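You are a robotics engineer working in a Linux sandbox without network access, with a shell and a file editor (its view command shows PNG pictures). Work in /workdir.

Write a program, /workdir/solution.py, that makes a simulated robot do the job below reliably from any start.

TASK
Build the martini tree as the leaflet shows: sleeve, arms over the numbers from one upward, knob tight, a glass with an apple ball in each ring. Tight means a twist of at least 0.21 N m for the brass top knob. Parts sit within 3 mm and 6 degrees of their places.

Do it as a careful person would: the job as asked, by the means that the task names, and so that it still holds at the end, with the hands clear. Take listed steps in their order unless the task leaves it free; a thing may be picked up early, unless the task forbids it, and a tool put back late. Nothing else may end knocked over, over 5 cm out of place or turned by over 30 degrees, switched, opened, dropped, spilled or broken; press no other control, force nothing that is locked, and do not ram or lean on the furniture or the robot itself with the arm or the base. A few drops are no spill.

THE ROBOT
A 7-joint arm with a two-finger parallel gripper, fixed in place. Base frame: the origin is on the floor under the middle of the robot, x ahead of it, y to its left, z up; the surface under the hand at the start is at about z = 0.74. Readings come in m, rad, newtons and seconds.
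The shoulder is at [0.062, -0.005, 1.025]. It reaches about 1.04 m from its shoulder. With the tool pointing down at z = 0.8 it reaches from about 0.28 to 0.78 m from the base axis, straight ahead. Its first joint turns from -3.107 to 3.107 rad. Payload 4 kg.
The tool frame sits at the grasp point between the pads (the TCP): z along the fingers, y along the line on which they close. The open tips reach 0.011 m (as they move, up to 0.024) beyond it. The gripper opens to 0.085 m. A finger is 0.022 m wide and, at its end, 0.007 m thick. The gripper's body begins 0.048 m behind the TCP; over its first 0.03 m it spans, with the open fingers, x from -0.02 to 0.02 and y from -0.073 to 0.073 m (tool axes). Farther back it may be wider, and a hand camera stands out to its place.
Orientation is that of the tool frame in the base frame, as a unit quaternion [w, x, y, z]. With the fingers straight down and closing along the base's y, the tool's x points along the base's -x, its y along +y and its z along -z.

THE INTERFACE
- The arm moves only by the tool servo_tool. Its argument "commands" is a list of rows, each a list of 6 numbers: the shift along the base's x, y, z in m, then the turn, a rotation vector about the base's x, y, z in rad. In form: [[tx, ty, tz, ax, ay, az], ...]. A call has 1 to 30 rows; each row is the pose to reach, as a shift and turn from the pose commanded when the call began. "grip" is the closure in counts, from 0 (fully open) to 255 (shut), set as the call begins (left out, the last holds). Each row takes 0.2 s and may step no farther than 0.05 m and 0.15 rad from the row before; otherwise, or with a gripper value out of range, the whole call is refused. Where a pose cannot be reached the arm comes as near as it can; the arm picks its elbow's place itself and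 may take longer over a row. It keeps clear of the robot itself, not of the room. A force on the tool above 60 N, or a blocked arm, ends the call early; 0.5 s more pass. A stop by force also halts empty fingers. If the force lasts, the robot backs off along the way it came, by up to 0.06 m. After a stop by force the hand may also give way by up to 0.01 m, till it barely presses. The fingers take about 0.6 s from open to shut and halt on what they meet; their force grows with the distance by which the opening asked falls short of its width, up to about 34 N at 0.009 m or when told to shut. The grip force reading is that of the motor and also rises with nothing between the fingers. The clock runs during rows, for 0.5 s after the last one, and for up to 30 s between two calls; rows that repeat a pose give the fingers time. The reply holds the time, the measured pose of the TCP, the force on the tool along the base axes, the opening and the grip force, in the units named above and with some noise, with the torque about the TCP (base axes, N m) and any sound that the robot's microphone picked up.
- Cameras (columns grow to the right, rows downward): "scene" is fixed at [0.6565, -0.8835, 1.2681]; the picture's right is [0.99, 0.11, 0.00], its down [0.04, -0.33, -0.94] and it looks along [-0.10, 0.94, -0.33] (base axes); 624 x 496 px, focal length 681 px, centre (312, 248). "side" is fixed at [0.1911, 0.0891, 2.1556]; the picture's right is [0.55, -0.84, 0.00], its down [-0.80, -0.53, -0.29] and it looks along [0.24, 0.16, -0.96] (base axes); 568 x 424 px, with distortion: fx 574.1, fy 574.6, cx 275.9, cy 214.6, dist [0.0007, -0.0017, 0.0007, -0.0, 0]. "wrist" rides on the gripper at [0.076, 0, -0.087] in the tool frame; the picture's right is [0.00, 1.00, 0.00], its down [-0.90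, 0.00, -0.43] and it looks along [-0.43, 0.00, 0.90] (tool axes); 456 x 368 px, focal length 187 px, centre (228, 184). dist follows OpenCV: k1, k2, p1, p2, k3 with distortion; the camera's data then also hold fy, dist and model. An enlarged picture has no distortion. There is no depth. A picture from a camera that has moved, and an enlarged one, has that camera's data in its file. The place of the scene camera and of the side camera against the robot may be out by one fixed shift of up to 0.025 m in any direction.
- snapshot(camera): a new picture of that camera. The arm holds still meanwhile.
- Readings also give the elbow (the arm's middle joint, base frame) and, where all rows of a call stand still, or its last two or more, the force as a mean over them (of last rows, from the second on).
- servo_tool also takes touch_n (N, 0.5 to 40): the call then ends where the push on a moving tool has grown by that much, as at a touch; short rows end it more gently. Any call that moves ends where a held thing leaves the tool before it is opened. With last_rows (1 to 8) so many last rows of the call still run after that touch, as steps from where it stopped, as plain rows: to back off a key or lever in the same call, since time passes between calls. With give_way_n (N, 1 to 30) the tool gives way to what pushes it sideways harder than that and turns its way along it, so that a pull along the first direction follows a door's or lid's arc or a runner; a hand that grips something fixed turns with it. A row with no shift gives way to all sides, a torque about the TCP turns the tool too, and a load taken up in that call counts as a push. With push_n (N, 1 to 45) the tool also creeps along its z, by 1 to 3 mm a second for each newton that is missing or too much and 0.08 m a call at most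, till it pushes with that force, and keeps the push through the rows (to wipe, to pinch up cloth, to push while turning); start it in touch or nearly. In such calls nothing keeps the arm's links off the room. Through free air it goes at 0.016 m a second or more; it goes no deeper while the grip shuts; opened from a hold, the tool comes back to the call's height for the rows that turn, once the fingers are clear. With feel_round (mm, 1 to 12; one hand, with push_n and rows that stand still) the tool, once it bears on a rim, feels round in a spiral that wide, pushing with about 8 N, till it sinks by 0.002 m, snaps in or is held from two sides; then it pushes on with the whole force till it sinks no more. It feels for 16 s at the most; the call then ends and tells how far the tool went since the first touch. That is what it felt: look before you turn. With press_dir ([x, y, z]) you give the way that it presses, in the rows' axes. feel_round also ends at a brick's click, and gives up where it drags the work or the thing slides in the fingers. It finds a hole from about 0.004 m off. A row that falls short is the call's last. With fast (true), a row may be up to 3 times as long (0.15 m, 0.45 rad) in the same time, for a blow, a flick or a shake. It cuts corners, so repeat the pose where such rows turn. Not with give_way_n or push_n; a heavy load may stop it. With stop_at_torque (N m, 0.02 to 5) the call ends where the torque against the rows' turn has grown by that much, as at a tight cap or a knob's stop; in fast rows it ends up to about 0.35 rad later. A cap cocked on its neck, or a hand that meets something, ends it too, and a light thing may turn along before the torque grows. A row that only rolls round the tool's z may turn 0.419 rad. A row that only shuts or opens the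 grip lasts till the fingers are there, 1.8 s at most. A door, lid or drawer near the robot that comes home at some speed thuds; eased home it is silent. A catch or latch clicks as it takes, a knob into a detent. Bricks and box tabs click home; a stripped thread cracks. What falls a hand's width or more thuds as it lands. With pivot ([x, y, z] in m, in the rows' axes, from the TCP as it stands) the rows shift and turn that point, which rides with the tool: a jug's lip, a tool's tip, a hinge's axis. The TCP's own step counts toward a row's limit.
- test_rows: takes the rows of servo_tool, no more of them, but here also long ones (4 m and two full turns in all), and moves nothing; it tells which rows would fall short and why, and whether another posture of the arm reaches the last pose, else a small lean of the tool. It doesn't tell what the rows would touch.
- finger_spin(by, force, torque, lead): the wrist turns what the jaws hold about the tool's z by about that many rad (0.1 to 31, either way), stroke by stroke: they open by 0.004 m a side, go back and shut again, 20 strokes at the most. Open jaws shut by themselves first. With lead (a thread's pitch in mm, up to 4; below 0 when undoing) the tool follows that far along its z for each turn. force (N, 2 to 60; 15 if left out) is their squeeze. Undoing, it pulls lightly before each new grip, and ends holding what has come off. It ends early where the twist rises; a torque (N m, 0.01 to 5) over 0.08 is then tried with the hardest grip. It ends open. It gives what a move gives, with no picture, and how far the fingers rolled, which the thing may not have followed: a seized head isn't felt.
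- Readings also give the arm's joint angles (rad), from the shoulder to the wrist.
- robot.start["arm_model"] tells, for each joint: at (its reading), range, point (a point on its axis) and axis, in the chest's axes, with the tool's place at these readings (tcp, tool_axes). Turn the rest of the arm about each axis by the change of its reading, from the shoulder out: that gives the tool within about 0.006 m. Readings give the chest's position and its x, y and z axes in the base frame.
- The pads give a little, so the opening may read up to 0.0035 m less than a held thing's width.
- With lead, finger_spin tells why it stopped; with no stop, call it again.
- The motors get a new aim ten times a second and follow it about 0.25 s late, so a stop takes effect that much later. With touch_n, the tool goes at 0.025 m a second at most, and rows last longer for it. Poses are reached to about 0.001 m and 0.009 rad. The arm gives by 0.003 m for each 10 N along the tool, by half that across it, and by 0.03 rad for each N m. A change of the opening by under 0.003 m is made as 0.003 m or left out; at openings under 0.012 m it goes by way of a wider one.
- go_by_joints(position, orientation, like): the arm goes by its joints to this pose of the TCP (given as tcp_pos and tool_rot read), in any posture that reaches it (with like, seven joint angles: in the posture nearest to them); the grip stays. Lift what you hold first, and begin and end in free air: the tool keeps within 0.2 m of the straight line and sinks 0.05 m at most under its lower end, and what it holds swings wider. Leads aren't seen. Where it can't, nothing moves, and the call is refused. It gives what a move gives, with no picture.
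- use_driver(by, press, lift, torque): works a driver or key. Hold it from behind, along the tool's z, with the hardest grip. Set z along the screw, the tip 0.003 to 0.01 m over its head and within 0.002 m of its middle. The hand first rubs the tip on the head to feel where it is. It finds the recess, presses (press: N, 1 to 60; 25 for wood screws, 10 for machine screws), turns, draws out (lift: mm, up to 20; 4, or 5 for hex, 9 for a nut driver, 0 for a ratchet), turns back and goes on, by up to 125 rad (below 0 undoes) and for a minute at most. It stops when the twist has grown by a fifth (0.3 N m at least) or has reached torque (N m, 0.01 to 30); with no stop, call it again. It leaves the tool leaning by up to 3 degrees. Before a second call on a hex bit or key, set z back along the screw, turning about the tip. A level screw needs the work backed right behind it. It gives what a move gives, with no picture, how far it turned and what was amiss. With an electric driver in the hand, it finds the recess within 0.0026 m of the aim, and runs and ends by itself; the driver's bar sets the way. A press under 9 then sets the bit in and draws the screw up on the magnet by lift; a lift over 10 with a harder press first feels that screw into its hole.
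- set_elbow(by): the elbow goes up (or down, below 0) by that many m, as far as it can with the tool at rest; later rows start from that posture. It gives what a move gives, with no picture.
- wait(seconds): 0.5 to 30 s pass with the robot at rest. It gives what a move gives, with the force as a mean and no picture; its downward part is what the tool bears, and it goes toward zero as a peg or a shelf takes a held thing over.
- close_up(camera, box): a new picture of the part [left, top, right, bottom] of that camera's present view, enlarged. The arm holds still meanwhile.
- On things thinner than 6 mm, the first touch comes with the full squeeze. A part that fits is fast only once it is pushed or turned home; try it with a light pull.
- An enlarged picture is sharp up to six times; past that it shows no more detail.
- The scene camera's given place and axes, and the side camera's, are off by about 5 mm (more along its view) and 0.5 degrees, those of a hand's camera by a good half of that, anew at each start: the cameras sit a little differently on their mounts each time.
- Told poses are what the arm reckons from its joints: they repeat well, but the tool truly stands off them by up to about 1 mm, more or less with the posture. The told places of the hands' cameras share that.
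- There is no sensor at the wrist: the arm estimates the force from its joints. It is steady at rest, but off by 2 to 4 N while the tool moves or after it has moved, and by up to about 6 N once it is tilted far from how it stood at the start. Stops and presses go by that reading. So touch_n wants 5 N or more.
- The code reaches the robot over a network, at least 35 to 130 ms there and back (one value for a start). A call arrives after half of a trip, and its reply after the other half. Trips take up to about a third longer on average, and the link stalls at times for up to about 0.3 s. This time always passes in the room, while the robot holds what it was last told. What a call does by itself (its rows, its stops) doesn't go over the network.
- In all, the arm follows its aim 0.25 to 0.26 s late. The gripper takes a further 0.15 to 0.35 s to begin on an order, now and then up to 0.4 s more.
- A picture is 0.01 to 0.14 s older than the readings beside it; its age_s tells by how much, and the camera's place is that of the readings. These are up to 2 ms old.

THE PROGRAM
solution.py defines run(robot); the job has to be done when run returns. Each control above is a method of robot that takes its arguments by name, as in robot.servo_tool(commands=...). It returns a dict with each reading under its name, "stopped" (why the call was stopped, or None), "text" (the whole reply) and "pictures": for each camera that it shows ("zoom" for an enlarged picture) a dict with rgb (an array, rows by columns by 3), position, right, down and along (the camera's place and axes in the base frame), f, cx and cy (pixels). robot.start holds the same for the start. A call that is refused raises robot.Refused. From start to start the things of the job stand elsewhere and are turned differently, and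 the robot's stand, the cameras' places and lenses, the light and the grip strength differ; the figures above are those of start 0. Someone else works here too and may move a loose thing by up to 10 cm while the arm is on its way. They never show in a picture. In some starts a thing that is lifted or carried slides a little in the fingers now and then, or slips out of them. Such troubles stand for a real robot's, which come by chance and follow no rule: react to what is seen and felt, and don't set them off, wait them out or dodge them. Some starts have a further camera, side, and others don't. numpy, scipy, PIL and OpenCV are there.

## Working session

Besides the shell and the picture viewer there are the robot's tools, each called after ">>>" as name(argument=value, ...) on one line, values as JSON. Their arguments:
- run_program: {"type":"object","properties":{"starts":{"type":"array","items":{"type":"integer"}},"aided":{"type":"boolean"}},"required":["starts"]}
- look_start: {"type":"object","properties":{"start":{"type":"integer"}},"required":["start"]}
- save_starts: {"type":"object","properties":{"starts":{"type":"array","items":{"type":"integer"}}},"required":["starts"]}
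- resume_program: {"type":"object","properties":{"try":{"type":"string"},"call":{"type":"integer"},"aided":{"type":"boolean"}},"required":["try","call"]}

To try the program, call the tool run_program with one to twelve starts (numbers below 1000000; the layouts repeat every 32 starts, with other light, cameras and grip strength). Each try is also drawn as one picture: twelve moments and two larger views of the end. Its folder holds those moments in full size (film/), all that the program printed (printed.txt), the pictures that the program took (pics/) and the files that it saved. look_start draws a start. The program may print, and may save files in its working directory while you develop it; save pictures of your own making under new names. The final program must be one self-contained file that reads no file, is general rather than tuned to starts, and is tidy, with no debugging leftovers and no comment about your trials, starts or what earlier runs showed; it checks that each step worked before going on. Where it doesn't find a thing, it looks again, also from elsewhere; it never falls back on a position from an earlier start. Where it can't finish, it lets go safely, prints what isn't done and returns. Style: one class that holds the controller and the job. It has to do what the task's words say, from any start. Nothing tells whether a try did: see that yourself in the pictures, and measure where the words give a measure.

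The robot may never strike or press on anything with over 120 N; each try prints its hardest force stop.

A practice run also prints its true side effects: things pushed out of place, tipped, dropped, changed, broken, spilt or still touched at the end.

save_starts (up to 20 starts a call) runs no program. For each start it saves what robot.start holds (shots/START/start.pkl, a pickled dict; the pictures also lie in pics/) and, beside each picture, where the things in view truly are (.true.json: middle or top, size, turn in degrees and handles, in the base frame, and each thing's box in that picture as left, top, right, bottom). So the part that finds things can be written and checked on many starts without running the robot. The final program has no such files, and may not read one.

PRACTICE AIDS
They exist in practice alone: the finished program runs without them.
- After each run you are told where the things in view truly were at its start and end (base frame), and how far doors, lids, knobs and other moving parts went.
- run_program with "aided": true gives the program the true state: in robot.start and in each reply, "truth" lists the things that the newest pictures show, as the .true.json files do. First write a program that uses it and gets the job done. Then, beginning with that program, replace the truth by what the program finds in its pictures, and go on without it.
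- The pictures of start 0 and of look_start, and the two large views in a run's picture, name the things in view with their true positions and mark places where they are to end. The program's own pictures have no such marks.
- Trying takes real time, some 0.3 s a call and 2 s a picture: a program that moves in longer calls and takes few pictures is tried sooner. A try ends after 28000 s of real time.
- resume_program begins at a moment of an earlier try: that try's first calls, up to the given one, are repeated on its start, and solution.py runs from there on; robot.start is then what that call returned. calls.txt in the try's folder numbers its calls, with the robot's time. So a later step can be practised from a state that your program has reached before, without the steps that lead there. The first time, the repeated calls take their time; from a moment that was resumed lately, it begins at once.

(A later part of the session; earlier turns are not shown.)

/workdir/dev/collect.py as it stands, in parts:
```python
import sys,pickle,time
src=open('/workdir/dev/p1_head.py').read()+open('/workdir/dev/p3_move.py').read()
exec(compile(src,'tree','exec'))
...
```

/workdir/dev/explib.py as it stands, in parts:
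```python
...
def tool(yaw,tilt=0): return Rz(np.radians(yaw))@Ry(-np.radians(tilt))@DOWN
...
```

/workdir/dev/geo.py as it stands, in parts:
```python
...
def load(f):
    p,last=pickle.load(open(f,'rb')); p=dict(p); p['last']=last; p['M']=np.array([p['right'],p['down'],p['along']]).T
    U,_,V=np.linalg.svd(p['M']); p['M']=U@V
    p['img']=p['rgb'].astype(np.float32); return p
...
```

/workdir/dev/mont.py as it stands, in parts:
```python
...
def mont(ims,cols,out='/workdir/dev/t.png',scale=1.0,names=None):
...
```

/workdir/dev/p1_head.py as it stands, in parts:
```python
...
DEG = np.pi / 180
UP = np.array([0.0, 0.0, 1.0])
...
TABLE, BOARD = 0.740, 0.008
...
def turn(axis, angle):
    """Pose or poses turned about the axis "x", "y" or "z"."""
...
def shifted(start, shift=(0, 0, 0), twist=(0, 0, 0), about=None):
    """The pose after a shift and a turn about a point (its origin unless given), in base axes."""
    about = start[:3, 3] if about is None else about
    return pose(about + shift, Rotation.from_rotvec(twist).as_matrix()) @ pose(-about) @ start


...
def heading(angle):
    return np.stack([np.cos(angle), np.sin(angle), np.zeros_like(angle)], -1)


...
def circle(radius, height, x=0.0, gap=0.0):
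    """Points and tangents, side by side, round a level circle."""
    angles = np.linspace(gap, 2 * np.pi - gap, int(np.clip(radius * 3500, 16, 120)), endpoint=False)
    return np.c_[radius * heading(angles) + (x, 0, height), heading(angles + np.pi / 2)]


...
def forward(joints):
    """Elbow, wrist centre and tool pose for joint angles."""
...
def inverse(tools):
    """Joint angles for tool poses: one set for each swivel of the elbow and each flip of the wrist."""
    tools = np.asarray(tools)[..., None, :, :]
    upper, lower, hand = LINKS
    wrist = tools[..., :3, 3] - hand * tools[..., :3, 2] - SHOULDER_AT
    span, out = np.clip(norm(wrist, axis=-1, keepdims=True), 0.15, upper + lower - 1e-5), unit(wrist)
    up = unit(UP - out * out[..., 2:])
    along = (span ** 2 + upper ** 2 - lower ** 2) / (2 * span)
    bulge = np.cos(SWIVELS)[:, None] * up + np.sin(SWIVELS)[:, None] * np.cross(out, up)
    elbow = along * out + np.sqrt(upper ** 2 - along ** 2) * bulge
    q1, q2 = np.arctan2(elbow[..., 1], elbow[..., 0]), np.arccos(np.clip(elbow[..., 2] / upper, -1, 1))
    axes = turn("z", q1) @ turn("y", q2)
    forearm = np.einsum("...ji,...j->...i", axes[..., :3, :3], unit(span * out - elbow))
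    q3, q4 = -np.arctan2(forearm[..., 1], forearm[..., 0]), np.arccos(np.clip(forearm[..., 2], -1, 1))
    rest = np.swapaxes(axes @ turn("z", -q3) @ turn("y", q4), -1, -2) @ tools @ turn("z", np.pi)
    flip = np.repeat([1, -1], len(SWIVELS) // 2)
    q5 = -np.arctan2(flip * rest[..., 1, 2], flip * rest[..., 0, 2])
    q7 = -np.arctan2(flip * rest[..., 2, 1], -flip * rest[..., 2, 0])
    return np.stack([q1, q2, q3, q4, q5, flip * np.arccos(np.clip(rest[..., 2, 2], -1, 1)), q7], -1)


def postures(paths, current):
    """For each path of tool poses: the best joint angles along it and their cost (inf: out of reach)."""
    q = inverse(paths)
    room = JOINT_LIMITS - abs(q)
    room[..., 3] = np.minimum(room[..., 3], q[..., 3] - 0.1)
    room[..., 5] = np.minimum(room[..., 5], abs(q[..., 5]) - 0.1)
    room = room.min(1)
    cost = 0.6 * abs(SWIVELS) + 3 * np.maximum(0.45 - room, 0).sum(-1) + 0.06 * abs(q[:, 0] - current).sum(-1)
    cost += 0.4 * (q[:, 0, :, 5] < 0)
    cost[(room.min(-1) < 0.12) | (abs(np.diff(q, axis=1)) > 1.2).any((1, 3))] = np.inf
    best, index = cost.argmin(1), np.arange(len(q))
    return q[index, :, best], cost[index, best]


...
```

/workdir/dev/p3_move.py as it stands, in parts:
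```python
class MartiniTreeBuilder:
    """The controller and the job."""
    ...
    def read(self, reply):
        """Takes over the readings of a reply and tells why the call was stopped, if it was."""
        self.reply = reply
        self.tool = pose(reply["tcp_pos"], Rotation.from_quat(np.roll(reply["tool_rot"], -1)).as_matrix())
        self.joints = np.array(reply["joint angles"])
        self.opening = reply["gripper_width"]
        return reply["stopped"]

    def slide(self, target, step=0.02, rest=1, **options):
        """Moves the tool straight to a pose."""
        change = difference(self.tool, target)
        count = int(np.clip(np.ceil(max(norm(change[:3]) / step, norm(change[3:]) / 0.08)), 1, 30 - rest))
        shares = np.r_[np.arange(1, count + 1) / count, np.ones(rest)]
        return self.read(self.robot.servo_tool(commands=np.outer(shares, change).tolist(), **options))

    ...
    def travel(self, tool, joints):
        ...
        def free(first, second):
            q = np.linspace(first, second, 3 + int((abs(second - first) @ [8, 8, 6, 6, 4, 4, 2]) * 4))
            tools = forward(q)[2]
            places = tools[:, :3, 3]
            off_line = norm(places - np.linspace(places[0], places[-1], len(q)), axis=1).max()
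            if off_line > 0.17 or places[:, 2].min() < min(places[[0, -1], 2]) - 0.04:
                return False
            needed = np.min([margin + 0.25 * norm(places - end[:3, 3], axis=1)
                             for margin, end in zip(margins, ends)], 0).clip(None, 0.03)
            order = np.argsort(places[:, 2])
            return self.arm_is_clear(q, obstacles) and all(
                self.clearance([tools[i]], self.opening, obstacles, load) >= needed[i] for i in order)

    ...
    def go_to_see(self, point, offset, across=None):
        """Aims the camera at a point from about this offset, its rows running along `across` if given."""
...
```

```bash
cd /workdir/dev; cat explib.py mont.py truths.py geo.py
```

```text
import numpy as np, cv2, pickle, time, os, sys
from scipy.spatial.transform import Rotation as Rot
def q2R(q): return Rot.from_quat([q[1],q[2],q[3],q[0]]).as_matrix()
def R2q(R):
    q=Rot.from_matrix(R).as_quat(); return [float(q[3]),float(q[0]),float(q[1]),float(q[2])]
def Rz(a): return Rot.from_rotvec([0,0,a]).as_matrix()
def Ry(a): return Rot.from_rotvec([0,a,0]).as_matrix()
def Rx(a): return Rot.from_rotvec([a,0,0]).as_matrix()
DOWN=np.diag([-1.,1,-1])
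def tool(yaw,tilt=0): return Rz(np.radians(yaw))@Ry(-np.radians(tilt))@DOWN
class X:
    def __init__(s,robot):
        s.r=robot; s.last=robot.start; s.p=np.array(s.last['tcp_pos']); s.R=q2R(s.last['tool_rot']); s.log=[]
    def move(s,p,R=None,step=0.03,astep=0.12,hold=1,**k):
        p=np.array(p,float); R=s.R if R is None else R
        while True:
            d=p-s.p; rv=Rot.from_matrix(R@s.R.T).as_rotvec()
            n=max(1,int(np.ceil(max(np.linalg.norm(d)/step,np.linalg.norm(rv)/astep))))
            m=min(n,30-hold)
            rows=[list(map(float,np.r_[d,rv]*(i+1)/n)) for i in range(m)]
            rows+= [rows[-1]]*hold
            s.last=s.r.servo_tool(commands=rows,**k)
            if s.last['stopped']:
                s.p=np.array(s.last['tcp_pos']); s.R=q2R(s.last['tool_rot']); print('STOP',s.last['text']); return s.last
            s.p=s.p+d*m/n; s.R=Rot.from_rotvec(rv*m/n).as_matrix()@s.R
            if m==n: return s.last
    def err(s):
        return np.round((np.array(s.last['tcp_pos'])-s.p)*1000,2), np.round(np.degrees(Rot.from_matrix(q2R(s.last['tool_rot'])@s.R.T).as_rotvec()),2)
    def grip(s,g):
        s.last=s.r.servo_tool(commands=[[0]*6],grip=g); return s.last
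    def snap(s,cam,name,box=None):
        r=s.r.snapshot(camera=cam) if box is None else s.r.close_up(camera=cam,box=[int(round(b)) for b in box])
        p=r['pictures'][cam if box is None else 'zoom']
        cv2.imwrite(name+'.png',p['rgb'][:,:,::-1])
        pickle.dump((p,s.last),open(name+'.pkl','wb'))
        return p
    def campose(s):
        return s.p+s.R@[0.075,0,-0.0866], s.R@np.array([[0,1,0],[-0.9024,0,-0.4309],[-0.4309,0,0.9024]]).T
    def zoom(s,cam,name,P,size):
        if cam=='wrist':
            c,M=s.campose(); f,cx,cy,W,H=186.9,228,184,456,368
        else:
            p=s.r.start['pictures'][cam]; c=p['position']; M=np.array([p['right'],p['down'],p['along']]).T; f,cx,cy=p['f'],p['cx'],p['cy']; H,W=p['rgb'].shape[:2]
        v=M.T@(np.array(P)-c); u=np.array([cx+f*v[0]/v[2],cy+f*v[1]/v[2]])
        h=np.clip(f*size/v[2],H/6,H); w=h*W/H
        l=np.clip(u[0]-w/2,0,W-w); t=np.clip(u[1]-h/2,0,H-h)
        return s.snap(cam,name,[l,t,l+w,t+h])
LIM=np.array([[-3.054,3.054],[-2.199,2.199],[-3.054,3.054],[0.035,2.53],[-3.054,3.054],[-2.042,2.042],[-3.054,3.054]])
SH=np.array([0.06,0,1.025]); L1,L2,L3=0.4208,0.3144,0.3095
def wrap(a): return (a+np.pi)%(2*np.pi)-np.pi
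def ik(p,R):
    w=np.array(p)-L3*R[:,2]-SH; d=np.linalg.norm(w)
    if d>L1+L2-0.003: return []
    u=w/d; up=np.array([0,0,1.])-u*u[2]; up/=np.linalg.norm(up); sd=np.cross(u,up)
    a=(d*d+L1*L1-L2*L2)/(2*d); h=np.sqrt(L1*L1-a*a); out=[]
    for psi in np.radians([0,-15,15,-30,30,-45,45,-60,60]):
        e=a*u+h*(np.cos(psi)*up+np.sin(psi)*sd)
        q1=np.arctan2(e[1],e[0]); q2=np.arccos(e[2]/L1); A=Rz(q1)@Ry(q2); f=A.T@(w-e)/L2
        q3=-np.arctan2(f[1],f[0]); q4=np.arccos(f[2]); B=A@Rz(-q3)@Ry(q4); W=B.T@R@Rz(np.pi)
        for sg in (1,-1):
            q6=sg*np.arccos(W[2,2]); q5=-np.arctan2(sg*W[1,2],sg*W[0,2]); q7=-np.arctan2(sg*W[2,1],-sg*W[2,0])
            q=np.array([q1,q2,q3,q4,q5,q6,q7])
            if (q>LIM[:,0]+0.1).all() and (q<LIM[:,1]-0.1).all(): out.append((abs(psi)+0.3*abs(q5),q))
    return [q for c,q in sorted(out,key=lambda t:t[0])]
def goj(x,p,R):
    q=ik(p,R)
    if not q: print('no ik',p); return False
    try: x.last=x.r.go_by_joints(position=list(map(float,p)),orientation=R2q(R),like=list(map(float,q[0])))
    except x.r.Refused as e: print('refused',e); return False
    x.p=np.array(p,float); x.R=R
    print('goj',np.round(q[0],2),x.last['joint angles'],x.err(),x.last['clock'],x.last['stopped'])
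    return True
def viewpose(P,az,el,dist,off=0):
    """camera at azimuth az / angle el from vertical as seen from P; P appears off degrees above the picture's centre; hand behind the camera"""
    d=-np.array([np.sin(np.radians(el))*np.cos(np.radians(az)),np.sin(np.radians(el))*np.sin(np.radians(az)),np.cos(np.radians(el))])
    R=tool(az+180,el-25.5+off)
    return np.array(P)-d*dist-R@[0.075,0,-0.0866],R
#!/usr/bin/env python3
import sys,cv2,numpy as np,os
def mont(ims,cols,out='/workdir/dev/t.png',scale=1.0,names=None):
    H=max(i.shape[0] for i in ims); W=max(i.shape[1] for i in ims); T=[]
    for k,i in enumerate(ims):
        c=np.zeros((H,W,3),np.uint8); c[:i.shape[0],:i.shape[1]]=i if i.ndim==3 else i[...,None]
        if scale!=1: c=cv2.resize(c,None,fx=scale,fy=scale,interpolation=cv2.INTER_AREA if scale<1 else cv2.INTER_CUBIC)
        if names: cv2.putText(c,str(names[k]),(3,14),0,0.45,(0,0,255),1)
        T.append(c)
    while len(T)%cols: T.append(np.zeros_like(T[0]))
    cv2.imwrite(out,np.vstack([np.hstack(T[i:i+cols]) for i in range(0,len(T),cols)]))
if __name__=='__main__':
    cols=int(sys.argv[1]); sc=float(sys.argv[2]); fs=[f for f in sys.argv[3:] if os.path.exists(f)]
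    mont([cv2.imread(f) for f in fs],cols,scale=sc,names=[os.path.basename(f) for f in fs])
import json,glob,numpy as np
def things(s):
    out={}
    for f in sorted(glob.glob(f'/workdir/shots/{s}/pics/*.true.json')):
        for t in json.load(open(f))['things']:
            out[(t['name'],tuple(t.get('centre',t.get('top',[]))))]=t
    return list(out.values())
if __name__=='__main__':
  for s in range(32):
    T=things(s)
    names={}
    for t in T: names.setdefault(t['name'],[]).append(t)
    print('==',s,{k:len(v) for k,v in names.items()} if s<2 else [len(v) for k,v in sorted(names.items())])
    for t in T:
        if t['name']=='martini tree base' or (t['tilt']!=0 and t['name']!='apple ball') or t['name'] not in ('apple ball','tasting glass','brass tree arm','long brass sleeve'):
            print('   ',t['name'],t['centre'],t['size'],t['yaw'],t['tilt'],t['foot_top_z'],{k:v for k,v in t.items() if k not in('name','centre','size','yaw','tilt','foot_top_z','box')})
# measuring tool: free shape parameters + hand camera offset, fitted on several pictures
import numpy as np, cv2, pickle, sys
from scipy.spatial.transform import Rotation as Rot
from scipy.optimize import least_squares
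sys.path.insert(0,'/workdir/dev')
from explib import q2R,Rz,Ry,Rx
from mont import mont
np.set_printoptions(precision=4,suppress=True,linewidth=150)
def load(f):
    p,last=pickle.load(open(f,'rb')); p=dict(p); p['last']=last; p['M']=np.array([p['right'],p['down'],p['along']]).T
    U,_,V=np.linalg.svd(p['M']); p['M']=U@V
    p['img']=p['rgb'].astype(np.float32); return p
def cam(p,d): return p['position']+p['M']@d[:3], p['M']@Rot.from_rotvec(d[3:6]).as_matrix()
def proj(p,d,P):
    c,M=cam(p,d); v=(P-c)@M
    return v[...,:2]/v[...,2:]*p['f']+[p['cx']-.5,p['cy']-.5]
def ray(p,d,u,v):
    c,M=cam(p,d); r=M@[(u+.5-p['cx'])/p['f'],(v+.5-p['cy'])/p['f'],1]; return c,r/np.linalg.norm(r)
def onz(p,d,u,v,z):
    c,r=ray(p,d,u,v); return c+r*(z-c[2])/r[2]
def tri(obs,d):
    A=np.zeros((3,3)); b=np.zeros(3)
    for p,u,v in obs:
        c,r=ray(p,d,u,v); Q=np.eye(3)-np.outer(r,r); A+=Q; b+=Q@c
    return np.linalg.solve(A,b)
def circ(r,z,n=60,c=(0,0),a0=0,a1=2*np.pi):
    a=a0+(a1-a0)*(np.arange(n)+.5)/n
    return np.c_[c[0]+r*np.cos(a),c[1]+r*np.sin(a),np.full(n,z)],np.c_[-np.sin(a),np.cos(a),0*a]
def seg(a,b,n=8,m=0.1):
    a=np.array(a,float);b=np.array(b,float); t=np.linspace(m,1-m,n)[:,None]
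    return a+(b-a)*t,np.tile((b-a)/np.linalg.norm(b-a),(n,1))
def pent(ap,z,n=8):
    R=ap/np.cos(np.pi/5); V=[(R*np.cos(a),R*np.sin(a),z) for a in np.radians(36+72*np.arange(6))]
    return [seg(V[i],V[i+1],n,0.15) for i in range(5)]
def near(r,z,c,n=40,half=80,c0=(0,0),flip=0):
    a=np.arctan2(c[1]-c0[1],c[0]-c0[0])+flip*np.pi; return circ(r,z,n,c0,a-np.radians(half),a+np.radians(half))
def sil(r0,z0,r1,z1,c,n=10,m=0.15):
    k=(r1-r0)/(z1-z0); x=np.clip((r0+k*(c[2]-z0))/np.hypot(c[0],c[1]),-1,1); a=np.arctan2(c[1],c[0])
    return [seg((r0*np.cos(b),r0*np.sin(b),z0),(r1*np.cos(b),r1*np.sin(b),z1),n,m) for b in (a+np.arccos(x),a-np.arccos(x))]
def cat(L): return np.vstack([l[0] for l in L]),np.vstack([l[1] for l in L])
def find(p,uv,n,reach):
    s=np.arange(-reach-1,reach+1.01,.5); t=n[:,::-1]*[-1,1]; prof=0
    for k in (-2,-1,0,1,2):
        g=(uv[:,None]+n[:,None]*s[None,:,None]+k*t[:,None]).astype(np.float32)
        prof=prof+cv2.remap(p['img'],g[...,0],g[...,1],cv2.INTER_CUBIC,borderMode=cv2.BORDER_REPLICATE)/5
    G=np.linalg.norm(prof[:,2:]-prof[:,:-2],axis=2); s=s[1:-1]
    pk=(G[:,1:-1]>=G[:,2:])&(G[:,1:-1]>G[:,:-2])
    W=np.where(pk,G[:,1:-1],0)*np.exp(-.5*(s[1:-1]/(0.7*reach))**2); i=W.argmax(1)+1; a=np.arange(len(uv))
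    l,m,r=G[a,i-1],G[a,i],G[a,i+1]; o=s[i]+.25*(l-r)/np.minimum(l-2*m+r,-1e-6)
    H,Wd=p['img'].shape[:2]
    ok=(W.max(1)>5)&(uv>3).all(1)&(uv<[Wd-4,H-4]).all(1)
    return o,ok
def fit(items,par,free,reaches=(12,8,5,3,2,2),prior={}):
    """items: (picture, model(par, camera position)->world points, tangents)"""
    def dvec(q): return np.array([q[k] for k in 'dx dy dz da db dc'.split()])
    def geom(q,p,m):
        d=dvec(q); P,T=m(q,cam(p,d)[0]); return proj(p,d,P),proj(p,d,P+1e-4*T)
    for reach in reaches:
        obs=[]
        for p,m in items:
            uv,u2=geom(par,p,m); t=u2-uv; t/=np.linalg.norm(t,axis=1)[:,None]+1e-12; n=t[:,::-1]*[-1,1]
            o,ok=find(p,uv,n,reach); obs.append((uv+n*o[:,None],n,ok))
        x0=np.array([par[k] for k in free])
        def res(x):
            q={**par,**dict(zip(free,x))}
            return np.concatenate([(((geom(q,p,m)[0]-e)*n).sum(1))[ok] for (p,m),(e,n,ok) in zip(items,obs)]+[[(q[k]-v)/s for k,(v,s) in prior.items()]])
        r=least_squares(res,x0,loss='cauchy',f_scale=max(.4,reach/5),x_scale=1e-3,max_nfev=25)
        par.update(zip(free,r.x))
    print('median px',np.median(abs(r.fun)).round(3),{k:round(float(par[k])*1000,2) for k in free})
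    ims=[]
    for p,m in items:
        im=cv2.resize(p['rgb'][:,:,::-1],None,fx=2,fy=2,interpolation=cv2.INTER_CUBIC)
        for u in geom(par,p,m)[0]: cv2.circle(im,(int((u[0]*2+.5)*8),int((u[1]*2+.5)*8)),8,(0,0,255),-1,cv2.LINE_AA,3)
        ims.append(im)
    return ims
def placed(f,n):
    def m(q,c):
        R=Rz(q[n+'yaw'])@Ry(q.get(n+'pitch',0))@Rx(q.get(n+'roll',0)); t=np.array([q[n+'x'],q[n+'y'],q[n+'z']])
        P,T=cat(f(q,R.T@(c-t))); return P@R.T+t,T@R.T
    return m
```

```bash
cd /workdir/dev; cat > t_route.py <<'EOF'
import pickle,sys
src=open('/workdir/dev/p1_head.py').read()+open('/workdir/dev/p3_move.py').read()
exec(compile(src,'tree','exec'))
np.set_printoptions(precision=2,suppress=True,linewidth=150)
class Fake:
    class Refused(Exception): pass
    def __init__(s,n): s.start=pickle.load(open(f'/workdir/shots/{n}/start.pkl','rb')); s.q=np.array(s.start['joint angles'])
    def rep(s):
        t=forward(s.q)[2]
        return {'tcp_pos':t[:3,3],'tool_rot':np.roll(Rotation.from_matrix(t[:3,:3]).as_quat(),1),'joint angles':s.q,'gripper_width':0.085,'stopped':None}
    def go_by_joints(s,position,orientation,like):
        print('go',np.array(position),np.array(like),'z',forward(like)[2][:3,2],'wrist',forward(like)[1],'elbow',forward(like)[0]); s.q=np.array(like); return s.rep()
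    def servo_tool(s,commands,**k):
        c=np.array(commands[-1]); t=shifted(forward(s.q)[2],c[:3],c[3:]); o=inverse(t); s.q=o[abs(o-s.q).sum(1).argmin()]; return s.rep()
for n in (3,20):
    r=Fake(n); b=MartiniTreeBuilder(r); print(r.q)
    b.slide(shifted(b.tool,(0,0,max(0,1.12-b.tool[2,3]))))
    for i,az in enumerate((-25,25,75)):
        h=heading(np.array(az*DEG)); print('view',az)
        b.go_to_see(0.58*h+TABLE*UP,-0.22*h+0.55*UP,np.cross(UP,h))
EOF
python3 t_route.py; cat ../runs/006_start20/calls.txt | tail -5
```

```text
[ 0.3   0.47 -0.41  1.23  0.18  1.47  2.45]
view -25
go [ 0.42 -0.17  1.22] [ 0.91  0.14  1.52  1.3  -0.13  1.56 -2.61] z [ 0.21 -0.16 -0.96] wrist [ 0.35 -0.12  1.52] elbow [0.1  0.05 1.44]
view 25
go [0.41 0.2  1.22] [ 1.64  0.45  1.85  1.27 -0.58  1.74 -2.61] z [ 0.23  0.1  -0.97] wrist [0.34 0.17 1.52] elbow [0.05 0.18 1.4 ]
view 75
go [0.45 0.2  1.35] [ 1.22  0.37  1.49  0.71 -0.6   1.94 -2.79] z [ 0.37  0.12 -0.92] wrist [0.34 0.17 1.64] elbow [0.11 0.14 1.42]
go [ 0.38 -0.21  1.46] [ 0.58  0.38  1.32  0.53  0.38  1.94 -1.99] z [-0.03 -0.78 -0.63] wrist [0.39 0.03 1.65] elbow [0.19 0.08 1.42]
go [-0.25 -0.22  1.47] [-1.36  0.4   1.28  0.53  0.49  1.94 -0.94] z [-0.73  0.39 -0.57] wrist [-0.02 -0.34  1.64] elbow [ 0.09 -0.16  1.41]
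go [0.07 0.33 1.39] [-2.3   0.12  2.48  0.9   0.06  1.85 -0.43] z [ 0.16  0.46 -0.87] wrist [0.03 0.19 1.66] elbow [ 0.03 -0.04  1.44]
go [0.07 0.33 1.18] [-2.39  0.4   2.59  1.8  -0.18  1.18 -0.24] z [ 0.16  0.46 -0.87] wrist [0.03 0.19 1.45] elbow [-0.06 -0.11  1.41]
[ 1.58  0.44 -0.01  1.45  0.    1.25  1.55]
view -25
go [0.42 0.25 1.18] [ 1.22  0.26  0.71  1.21 -0.05  1.59 -0.54] z [ 0.18 -0.03 -0.98] wrist [0.36 0.26 1.48] elbow [0.1  0.1  1.43]
go [ 0.42 -0.17  1.22] [ 0.88  0.14  1.48  1.3  -0.13  1.56 -2.61] z [ 0.21 -0.16 -0.97] wrist [ 0.35 -0.12  1.52] elbow [0.1  0.05 1.44]
view 25
go [0.41 0.2  1.22] [ 1.63  0.45  1.84  1.26 -0.58  1.74 -2.61] z [ 0.23  0.1  -0.97] wrist [0.34 0.17 1.52] elbow [0.05 0.18 1.4 ]
view 75
go [0.45 0.21 1.35] [ 1.2   0.37  1.47  0.69 -0.6   1.94 -2.79] z [ 0.37  0.12 -0.92] wrist [0.34 0.17 1.64] elbow [0.11 0.14 1.42]
go [ 0.38 -0.21  1.46] [ 0.59  0.38  1.31  0.53  0.39  1.94 -1.99] z [-0.03 -0.78 -0.62] wrist [0.39 0.04 1.65] elbow [0.19 0.09 1.42]
go [-0.24 -0.22  1.47] [-1.33  0.4   1.29  0.53  0.51  1.94 -0.95] z [-0.74  0.39 -0.56] wrist [-0.02 -0.34  1.65] elbow [ 0.1  -0.16  1.41]
go [0.07 0.33 1.39] [-2.25  0.13  2.52  0.91  0.06  1.84 -0.43] z [ 0.16  0.46 -0.87] wrist [0.03 0.19 1.66] elbow [ 0.03 -0.04  1.44]
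go [0.07 0.33 1.18] [-2.38  0.41  2.6   1.81 -0.18  1.18 -0.24] z [ 0.16  0.46 -0.87] wrist [0.03 0.19 1.45] elbow [-0.06 -0.11  1.41]
11 19.7 s close_up
12 19.8 s close_up
13 22.2 s go_by_joints
14 25.8 s go_by_joints
15 31.5 s go_by_joints
```

View /workdir/runs/006_start3/film.png

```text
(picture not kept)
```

```bash
cd /workdir/dev; python3 - <<'EOF'
s=open('p1_head.py').read()
old=s[s.index('    q1, q2 = np.arctan2(elbow[..., 1]'):s.index('    axes = turn("z", q1) @ turn("y", q2)')]
new='''    lean = np.where((elbow * out)[..., :2].sum(-1) < 0, -1, 1)
    q1 = np.arctan2(lean * elbow[..., 1], lean * elbow[..., 0])
    q2 = lean * np.arccos(np.clip(elbow[..., 2] / upper, -1, 1))
'''
s=s.replace(old,new)
s=s.replace("    cost += 0.4 * (q[:, 0, :, 5] < 0)\n","    cost += 0.4 * (q[:, 0, :, 5] < 0) + 0.3 * abs(q[:, 0, :, 2])\n")
open('p1_head.py','w').write(s)
s=open('p3_move.py').read()
s=s.replace('''            if off_line > 0.17 or places[:, 2].min() < min(places[[0, -1], 2]) - 0.04:
                return False
''','''            if off_line > 0.17 or places[:, 2].min() < min(places[[0, -1], 2]) - 0.04:
                return False
''')
open('p3_move.py','w').write(s)
EOF
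python3 t_route.py
```

```text
[ 0.3   0.47 -0.41  1.23  0.18  1.47  2.45]
view -25
go [ 0.31 -0.14  1.18] [-0.57 -0.44 -0.    1.87 -0.06  1.2   0.06] z [ 0.44 -0.22 -0.87] wrist [ 0.17 -0.07  1.45] elbow [-0.09  0.1   1.41]
view 25
go [0.31 0.14 1.18] [ 0.56 -0.44 -0.    1.87  0.05  1.2  -0.05] z [ 0.44  0.22 -0.87] wrist [0.17 0.07 1.45] elbow [-0.09 -0.09  1.41]
view 75
go [0.1  0.32 1.18] [ 1.49 -0.33  0.    1.82  0.06  1.15  0.05] z [ 0.1   0.48 -0.87] wrist [0.07 0.18 1.45] elbow [ 0.05 -0.14  1.42]
[ 1.58  0.44 -0.01  1.45  0.    1.25  1.55]
view -25
go [0.39 0.19 1.18] [ 0.5  -0.02 -0.    1.5  -0.03  1.41  0.81] z [ 0.21  0.15 -0.97] wrist [0.33 0.15 1.47] elbow [ 0.05 -0.    1.45]
go [ 0.31 -0.14  1.18] [-0.58 -0.44 -0.    1.88 -0.06  1.2   0.07] z [ 0.44 -0.22 -0.87] wrist [ 0.17 -0.07  1.45] elbow [-0.09  0.1   1.4 ]
view 25
go [0.31 0.14 1.18] [ 0.55 -0.44  0.    1.88  0.05  1.2  -0.04] z [ 0.44  0.22 -0.87] wrist [0.17 0.07 1.45] elbow [-0.09 -0.09  1.4 ]
view 75
go [0.1  0.32 1.18] [ 1.49 -0.34  0.    1.83  0.06  1.15  0.06] z [ 0.1   0.48 -0.87] wrist [0.07 0.17 1.45] elbow [ 0.05 -0.14  1.42]
```

```bash
cd /workdir; cp dev/collect.py solution.py
```

```text
(no output)
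```

>>> run_program(starts=[3,20,12], aided=true)

```text
start 3: the program crashed; ended at 1 s after 2 calls; force stops 0; side effects: none; picture: runs/007_start3/film.png
truly, at the start (base frame, m): martini tree base middle [0.492, 0.282, 0.858], turned -90.0 degrees; long brass sleeve middle [0.323, 0.409, 0.783], turned 16.0 degrees; brass tree arm middle [0.107, 0.416, 0.762], turned 112.0 degrees; tasting glass middle [0.809, 0.213, 0.782], turned -19.0 degrees; apple ball middle [0.498, 0.023, 0.759], turned -46.0 degrees; brass tree arm middle [0.188, 0.443, 0.762], turned 131.0 degrees; tasting glass middle [0.652, 0.27, 0.763], turned 3.0 degrees; apple ball middle [0.607, 0.01, 0.759], turned 179.0 degrees; brass tree arm middle [0.235, 0.484, 0.762], turned 131.0 degrees; tasting glass middle [0.557, 0.067, 0.79], turned -46.0 degrees; apple ball middle [0.57, -0.016, 0.759], turned 180.0 degrees; brass tree arm middle [0.282, 0.524, 0.762], turned 131.0 degrees; tasting glass middle [0.742, 0.122, 0.79], turned -46.0 degrees; apple ball middle [0.591, -0.086, 0.759], turned 50.0 degrees; brass tree arm middle [0.337, 0.687, 0.754], turned -171.0 degrees; tasting glass middle [0.681, 0.062, 0.79], turned -46.0 degrees
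truly, at the end (base frame, m): martini tree base middle [0.492, 0.282, 0.858], turned -90.0 degrees; long brass sleeve middle [0.323, 0.409, 0.783], turned 16.0 degrees; brass tree arm middle [0.107, 0.416, 0.762], turned 112.0 degrees; tasting glass middle [0.809, 0.213, 0.782], turned -19.0 degrees; apple ball middle [0.498, 0.023, 0.759], turned -46.0 degrees; brass tree arm middle [0.188, 0.443, 0.762], turned 131.0 degrees; tasting glass middle [0.652, 0.27, 0.763], turned 3.0 degrees; apple ball middle [0.607, 0.01, 0.759], turned 179.0 degrees; brass tree arm middle [0.235, 0.484, 0.762], turned 131.0 degrees; tasting glass middle [0.557, 0.067, 0.79], turned -46.0 degrees; apple ball middle [0.57, -0.016, 0.759], turned 180.0 degrees; brass tree arm middle [0.282, 0.524, 0.762], turned 131.0 degrees; tasting glass middle [0.742, 0.122, 0.79], turned -46.0 degrees; apple ball middle [0.591, -0.086, 0.759], turned 50.0 degrees; brass tree arm middle [0.337, 0.687, 0.754], turned -171.0 degrees; tasting glass middle [0.681, 0.062, 0.79], turned -46.0 degrees
Traceback (most recent call last):
  File "tree", line 433, in travel
Refused: it found no way there; nothing moved

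The above exception was the direct cause of the following exception:

Traceback (most recent call last):
  File "solution.py", line 12, in run
    b.go_to_see(0.58*h+TABLE*UP,-0.22*h+0.55*UP,np.cross(UP,h)); dump(b.panorama(2),f'over{i}')
    ~~~~~~~~~~~^^^^^^^^^^^^^^^^^^^^^^^^^^^^^^^^^^^^^^^^^^^^^^^^
  File "tree", line 522, in go_to_see
  File "tree", line 436, in travel
<run_path>.Mishap: a move was refused: it found no way there; nothing moved

start 20: the program crashed; ended at 6 s after 3 calls; force stops 0; side effects: none; picture: runs/007_start20/film.png
truly, at the start (base frame, m): martini tree base middle [0.319, 0.493, 0.858], turned 180.0 degrees; long brass sleeve middle [0.13, 0.641, 0.783], turned -94.0 degrees; brass tree arm middle [-0.026, 0.621, 0.762], turned 136.0 degrees; tasting glass middle [0.515, 0.436, 0.79], turned -47.0 degrees; apple ball middle [0.369, 0.259, 0.759], turned 49.0 degrees; brass tree arm middle [0.017, 0.666, 0.762], turned 136.0 degrees; tasting glass middle [0.453, 0.378, 0.79], turned -47.0 degrees; apple ball middle [0.452, 0.218, 0.759], turned 146.0 degrees; brass tree arm middle [0.059, 0.711, 0.762], turned 136.0 degrees; tasting glass middle [0.391, 0.32, 0.79], turned -47.0 degrees; apple ball middle [0.406, 0.173, 0.759], turned 143.0 degrees; brass tree arm middle [0.102, 0.756, 0.762], turned 136.0 degrees; tasting glass middle [0.67, 0.413, 0.763], turned 40.0 degrees; apple ball middle [0.424, 0.292, 0.759], turned 156.0 degrees; brass tree arm middle [0.183, 0.872, 0.759], turned 67.0 degrees; tasting glass middle [0.514, 0.313, 0.79], turned -47.0 degrees
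truly, at the end (base frame, m): martini tree base middle [0.319, 0.493, 0.858], turned 180.0 degrees; long brass sleeve middle [0.13, 0.641, 0.783], turned -94.0 degrees; brass tree arm middle [-0.026, 0.621, 0.762], turned 136.0 degrees; tasting glass middle [0.515, 0.436, 0.79], turned -47.0 degrees; apple ball middle [0.369, 0.259, 0.759], turned 49.0 degrees; brass tree arm middle [0.017, 0.666, 0.762], turned 136.0 degrees; tasting glass middle [0.453, 0.378, 0.79], turned -47.0 degrees; apple ball middle [0.452, 0.218, 0.759], turned 146.0 degrees; brass tree arm middle [0.059, 0.711, 0.762], turned 136.0 degrees; tasting glass middle [0.391, 0.32, 0.79], turned -47.0 degrees; apple ball middle [0.406, 0.173, 0.759], turned 143.0 degrees; brass tree arm middle [0.102, 0.756, 0.762], turned 136.0 degrees; tasting glass middle [0.67, 0.413, 0.763], turned 40.0 degrees; apple ball middle [0.424, 0.292, 0.759], turned 156.0 degrees; brass tree arm middle [0.183, 0.872, 0.759], turned 67.0 degrees; tasting glass middle [0.514, 0.313, 0.79], turned -47.0 degrees
Traceback (most recent call last):
  File "tree", line 433, in travel
Refused: it found no way there; nothing moved

The above exception was the direct cause of the following exception:

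Traceback (most recent call last):
  File "solution.py", line 12, in run
    b.go_to_see(0.58*h+TABLE*UP,-0.22*h+0.55*UP,np.cross(UP,h)); dump(b.panorama(2),f'over{i}')
    ~~~~~~~~~~~^^^^^^^^^^^^^^^^^^^^^^^^^^^^^^^^^^^^^^^^^^^^^^^^
  File "tree", line 522, in go_to_see
  File "tree", line 436, in travel
<run_path>.Mishap: a move was refused: it found no way there; nothing moved

start 12: the program crashed; ended at 2 s after 2 calls; force stops 0; side effects: none; picture: runs/007_start12/film.png
truly, at the start (base frame, m): martini tree base middle [0.427, 0.448, 0.858], turned -134.0 degrees; long brass sleeve middle [0.428, 0.558, 0.754], turned -125.0 degrees; brass tree arm middle [0.172, 0.376, 0.76], turned -56.0 degrees; tasting glass middle [0.633, 0.302, 0.79], turned -46.0 degrees; apple ball middle [0.453, 0.163, 0.759], turned 76.0 degrees; brass tree arm middle [0.131, 0.552, 0.762], turned 137.0 degrees; tasting glass middle [0.572, 0.244, 0.79], turned -46.0 degrees; apple ball middle [0.572, 0.077, 0.759], turned 35.0 degrees; brass tree arm middle [0.207, 0.578, 0.762], turned 135.0 degrees; tasting glass middle [0.51, 0.185, 0.79], turned -46.0 degrees; apple ball middle [0.508, 0.055, 0.759], turned -43.0 degrees; brass tree arm middle [0.211, 0.71, 0.762], turned 154.0 degrees; tasting glass middle [0.75, 0.15, 0.763], turned 44.0 degrees; apple ball middle [0.471, 0.127, 0.759], turned 58.0 degrees; brass tree arm middle [0.409, 0.7, 0.754], turned 53.0 degrees; tasting glass middle [0.625, 0.139, 0.79], turned -142.0 degrees
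truly, at the end (base frame, m): martini tree base middle [0.427, 0.448, 0.858], turned -134.0 degrees; long brass sleeve middle [0.428, 0.558, 0.754], turned -125.0 degrees; brass tree arm middle [0.172, 0.376, 0.76], turned -56.0 degrees; tasting glass middle [0.633, 0.302, 0.79], turned -46.0 degrees; apple ball middle [0.453, 0.163, 0.759], turned 76.0 degrees; brass tree arm middle [0.131, 0.552, 0.762], turned 137.0 degrees; tasting glass middle [0.572, 0.244, 0.79], turned -46.0 degrees; apple ball middle [0.572, 0.077, 0.759], turned 35.0 degrees; brass tree arm middle [0.207, 0.578, 0.762], turned 135.0 degrees; tasting glass middle [0.51, 0.185, 0.79], turned -46.0 degrees; apple ball middle [0.508, 0.055, 0.759], turned -43.0 degrees; brass tree arm middle [0.211, 0.71, 0.762], turned 154.0 degrees; tasting glass middle [0.75, 0.15, 0.763], turned 44.0 degrees; apple ball middle [0.471, 0.127, 0.759], turned 58.0 degrees; brass tree arm middle [0.409, 0.7, 0.754], turned 53.0 degrees; tasting glass middle [0.625, 0.139, 0.79], turned -142.0 degrees
Traceback (most recent call last):
  File "tree", line 433, in travel
Refused: it found no way there; nothing moved

The above exception was the direct cause of the following exception:

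Traceback (most recent call last):
  File "solution.py", line 12, in run
    b.go_to_see(0.58*h+TABLE*UP,-0.22*h+0.55*UP,np.cross(UP,h)); dump(b.panorama(2),f'over{i}')
    ~~~~~~~~~~~^^^^^^^^^^^^^^^^^^^^^^^^^^^^^^^^^^^^^^^^^^^^^^^^
  File "tree", line 522, in go_to_see
  File "tree", line 436, in travel
<run_path>.Mishap: a move was refused: it found no way there; nothing moved
```

```bash
cd /workdir; python3 dev/mont.py 3 1.0 shots/0/pics/000_side.png shots/3/pics/000_side.png shots/12/pics/000_side.png shots/7/pics/000_scene.png shots/20/pics/000_scene.png shots/9/pics/000_scene.png shots/5/pics/000_side.png shots/6/pics/000_side.png; python3 -c "
import pickle
s=pickle.load(open('shots/3/start.pkl','rb'))
print(s['arm_model']); print(s['text'])"
```

```text
{'at': [0.30089, 0.47264, -0.40858, 1.23308, 0.18256, 1.47149, 2.45463], 'range': [[-3.05433, 3.05433], [-2.19911, 2.19911], [-3.05433, 3.05433], [0.03491, 2.53073], [-3.05433, 3.05433], [-2.04204, 2.04204], [-3.05433, 3.05433]], 'point': [[0.06, 0.0, -0.1284], [0.0616, -0.0051, 0.0], [0.155, 0.0172, 0.1873], [0.2426, 0.0505, 0.3758], [0.399, 0.187, 0.3562], [0.4804, 0.254, 0.3457], [0.4802, 0.2541, 0.1783]], 'axis': [[0.0, 0.0, 1.0], [-0.2964, 0.9551, 0.0], [-0.4348, -0.135, -0.8903], [-0.6098, 0.7716, 0.1809], [-0.7692, -0.6312, 0.0993], [-0.6343, 0.7731, 0.0003], [0.0003, -0.0001, 1.0]], 'slides': [False, False, False, False, False, False, False], 'tcp': [0.4802, 0.2541, 0.0362], 'tool_axes': [[-1.0, -0.0001, 0.0003], [-0.0001, 1.0, 0.0001], [-0.0003, 0.0001, -1.0]]}
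clock: 0.0
tcp_pos: [0.4802, 0.2542, 1.0611]
tool_rot: [0.0, 0.0, 1.0, 0.0]
ft_force: [0.0, 0.0, 0.0]
torque: [0.0, 0.0, 0.0]
gripper_width: 0.0851
grip_force: 0.1
joint angles: [0.3, 0.473, -0.408, 1.234, 0.183, 1.471, 2.454]
elbow: [0.2431, 0.0499, 1.401]
chest position: [-0.0001, 0.0002, 1.0249]
chest axes: [[1.0, 0.0, 0.0], [0.0, 1.0, 0.0], [0.0, 0.0, 1.0]]
```

View /workdir/dev/t.png

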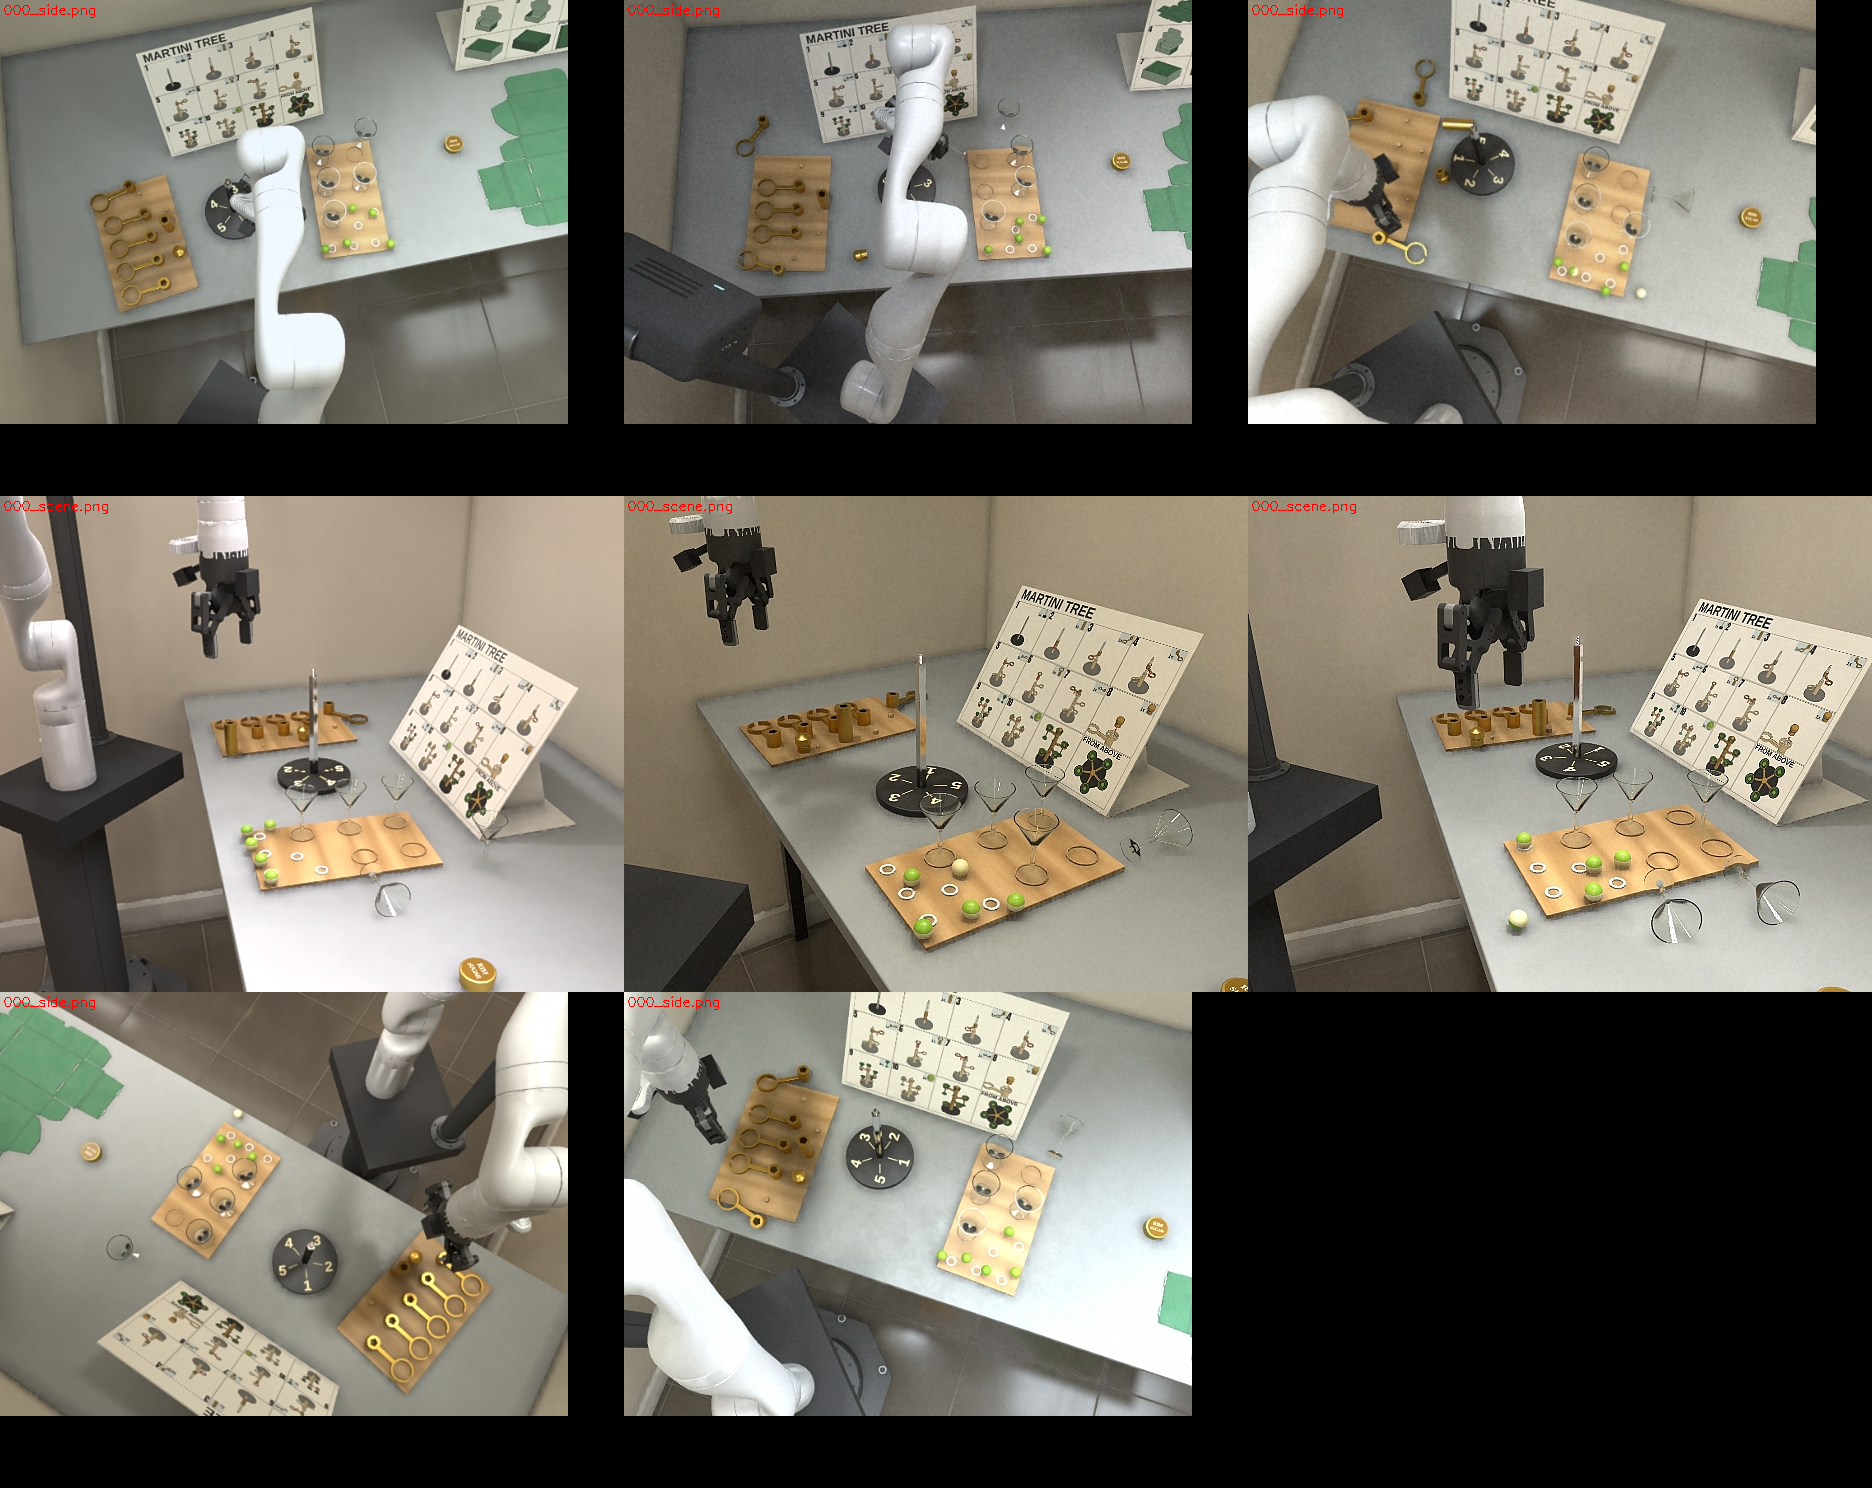

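```bash
cd /workdir/dev; cat > t_pole.py <<'EOF'
import pickle,numpy as np,cv2
from mont import mont
ims=[];names=[]
for s in range(32):
    st=pickle.load(open(f'../shots/{s}/start.pkl','rb'))
    for c in ('side','scene'):
        if c not in st['pictures']: continue
        p=st['pictures'][c]; M=np.array([p['right'],p['down'],p['along']]).T
        v=(np.array([-0.06,0.12,1.45])-p['position'])@M
        if v[2]<=0: continue
        u=v[:2]/v[2]*p['f']+[p['cx'],p['cy']]; H,W=p['rgb'].shape[:2]
        if -30<u[0]<W+30 and -30<u[1]<H+30:
            im=p['rgb'][:,:,::-1].copy()
            for z in np.arange(0.74,1.8,0.1):
                v=(np.array([-0.06,0.12,z])-p['position'])@M; u=v[:2]/v[2]*p['f']+[p['cx'],p['cy']]
                cv2.circle(im,(int(u[0]),int(u[1])),3,(0,0,255),-1); cv2.putText(im,f'{z:.2f}',(int(u[0])+5,int(u[1])),0,0.35,(0,255,255))
            ims.append(im); names.append(f'{s} {c}')
print(names); mont(ims[:9],3,names=names)
EOF
python3 t_pole.py
```

```text
['3 side', '13 side']
```

View /workdir/dev/t.png

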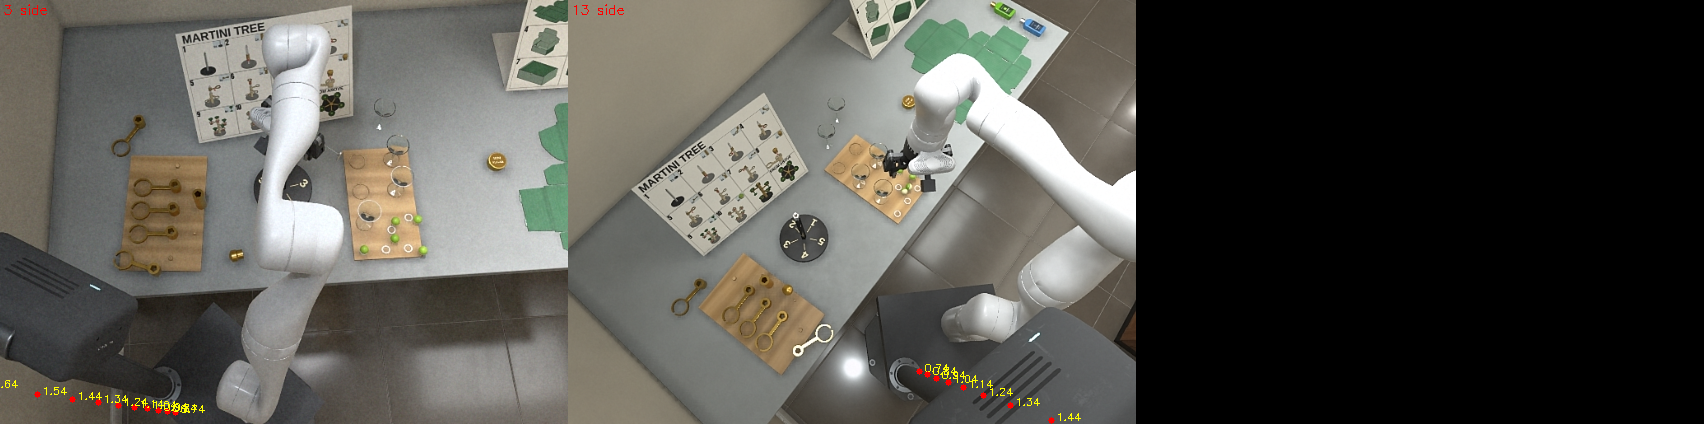

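```bash
cd /workdir/dev; cat > t_pole.py <<'EOF'
import pickle,numpy as np,cv2
from mont import mont
np.set_printoptions(precision=3,suppress=True)
def ray(s,c,u,v):
    p=pickle.load(open(f'../shots/{s}/start.pkl','rb'))['pictures'][c]; M=np.array([p['right'],p['down'],p['along']]).T
    r=M@[(u-p['cx'])/p['f'],(v-p['cy'])/p['f'],1]; return np.array(p['position']),r/np.linalg.norm(r)
def tri(*obs):
    A=np.zeros((3,3)); b=np.zeros(3)
    for o in obs:
        c,r=ray(*o); Q=np.eye(3)-np.outer(r,r); A+=Q; b+=Q@c
    return np.linalg.solve(A,b)
def onz(o,z):
    c,r=ray(*o); return c+r*(z-c[2])/r[2]
led=tri((3,'side',95,287),(13,'side',466,338)); print('led',led)
print('foot',tri((3,'side',163,385),(13,'side',337,378)),onz((3,'side',163,385),.74),onz((13,'side',337,378),.74),onz((5,'side',445,1140-992),.74))
for uv in [(135,297),(10,235),(60,380),(0,325),(140,335),(85,340)]: print(uv,onz((3,'side',*uv),led[2]))
for uv in [(1062-568,308),(1135-568,375),(955-568,420),(975-568,385)]: print(uv,onz((13,'side',*uv),led[2]))
ims=[]
for s,c in ((3,'side'),(13,'side'),(5,'side'),(7,'scene')):
    ims.append(cv2.imread(f'../shots/{s}/pics/000_{c}.png'))
mont([np.clip(i*1.5,0,255).astype(np.uint8) for i in ims],2,scale=1.4)
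EOF
python3 t_pole.py
```

```text
led [0.035 0.16  1.53 ]
foot [-0.048  0.172  0.809] [-0.036  0.184  0.74 ] [-0.071  0.164  0.74 ] [-0.059  0.184  0.74 ]
(135, 297) [0.066 0.121 1.53 ]
(10, 235) [0.026 0.269 1.53 ]
(60, 380) [-0.039  0.117  1.53 ]
(0, 325) [-0.043  0.203  1.53 ]
(140, 335) [0.043 0.089 1.53 ]
(85, 340) [0.003 0.127 1.53 ]
(494, 308) [0.045 0.128 1.53 ]
(567, 375) [-0.015  0.084  1.53 ]
(387, 420) [-0.031  0.239  1.53 ]
(407, 385) [-0.008  0.218  1.53 ]
```

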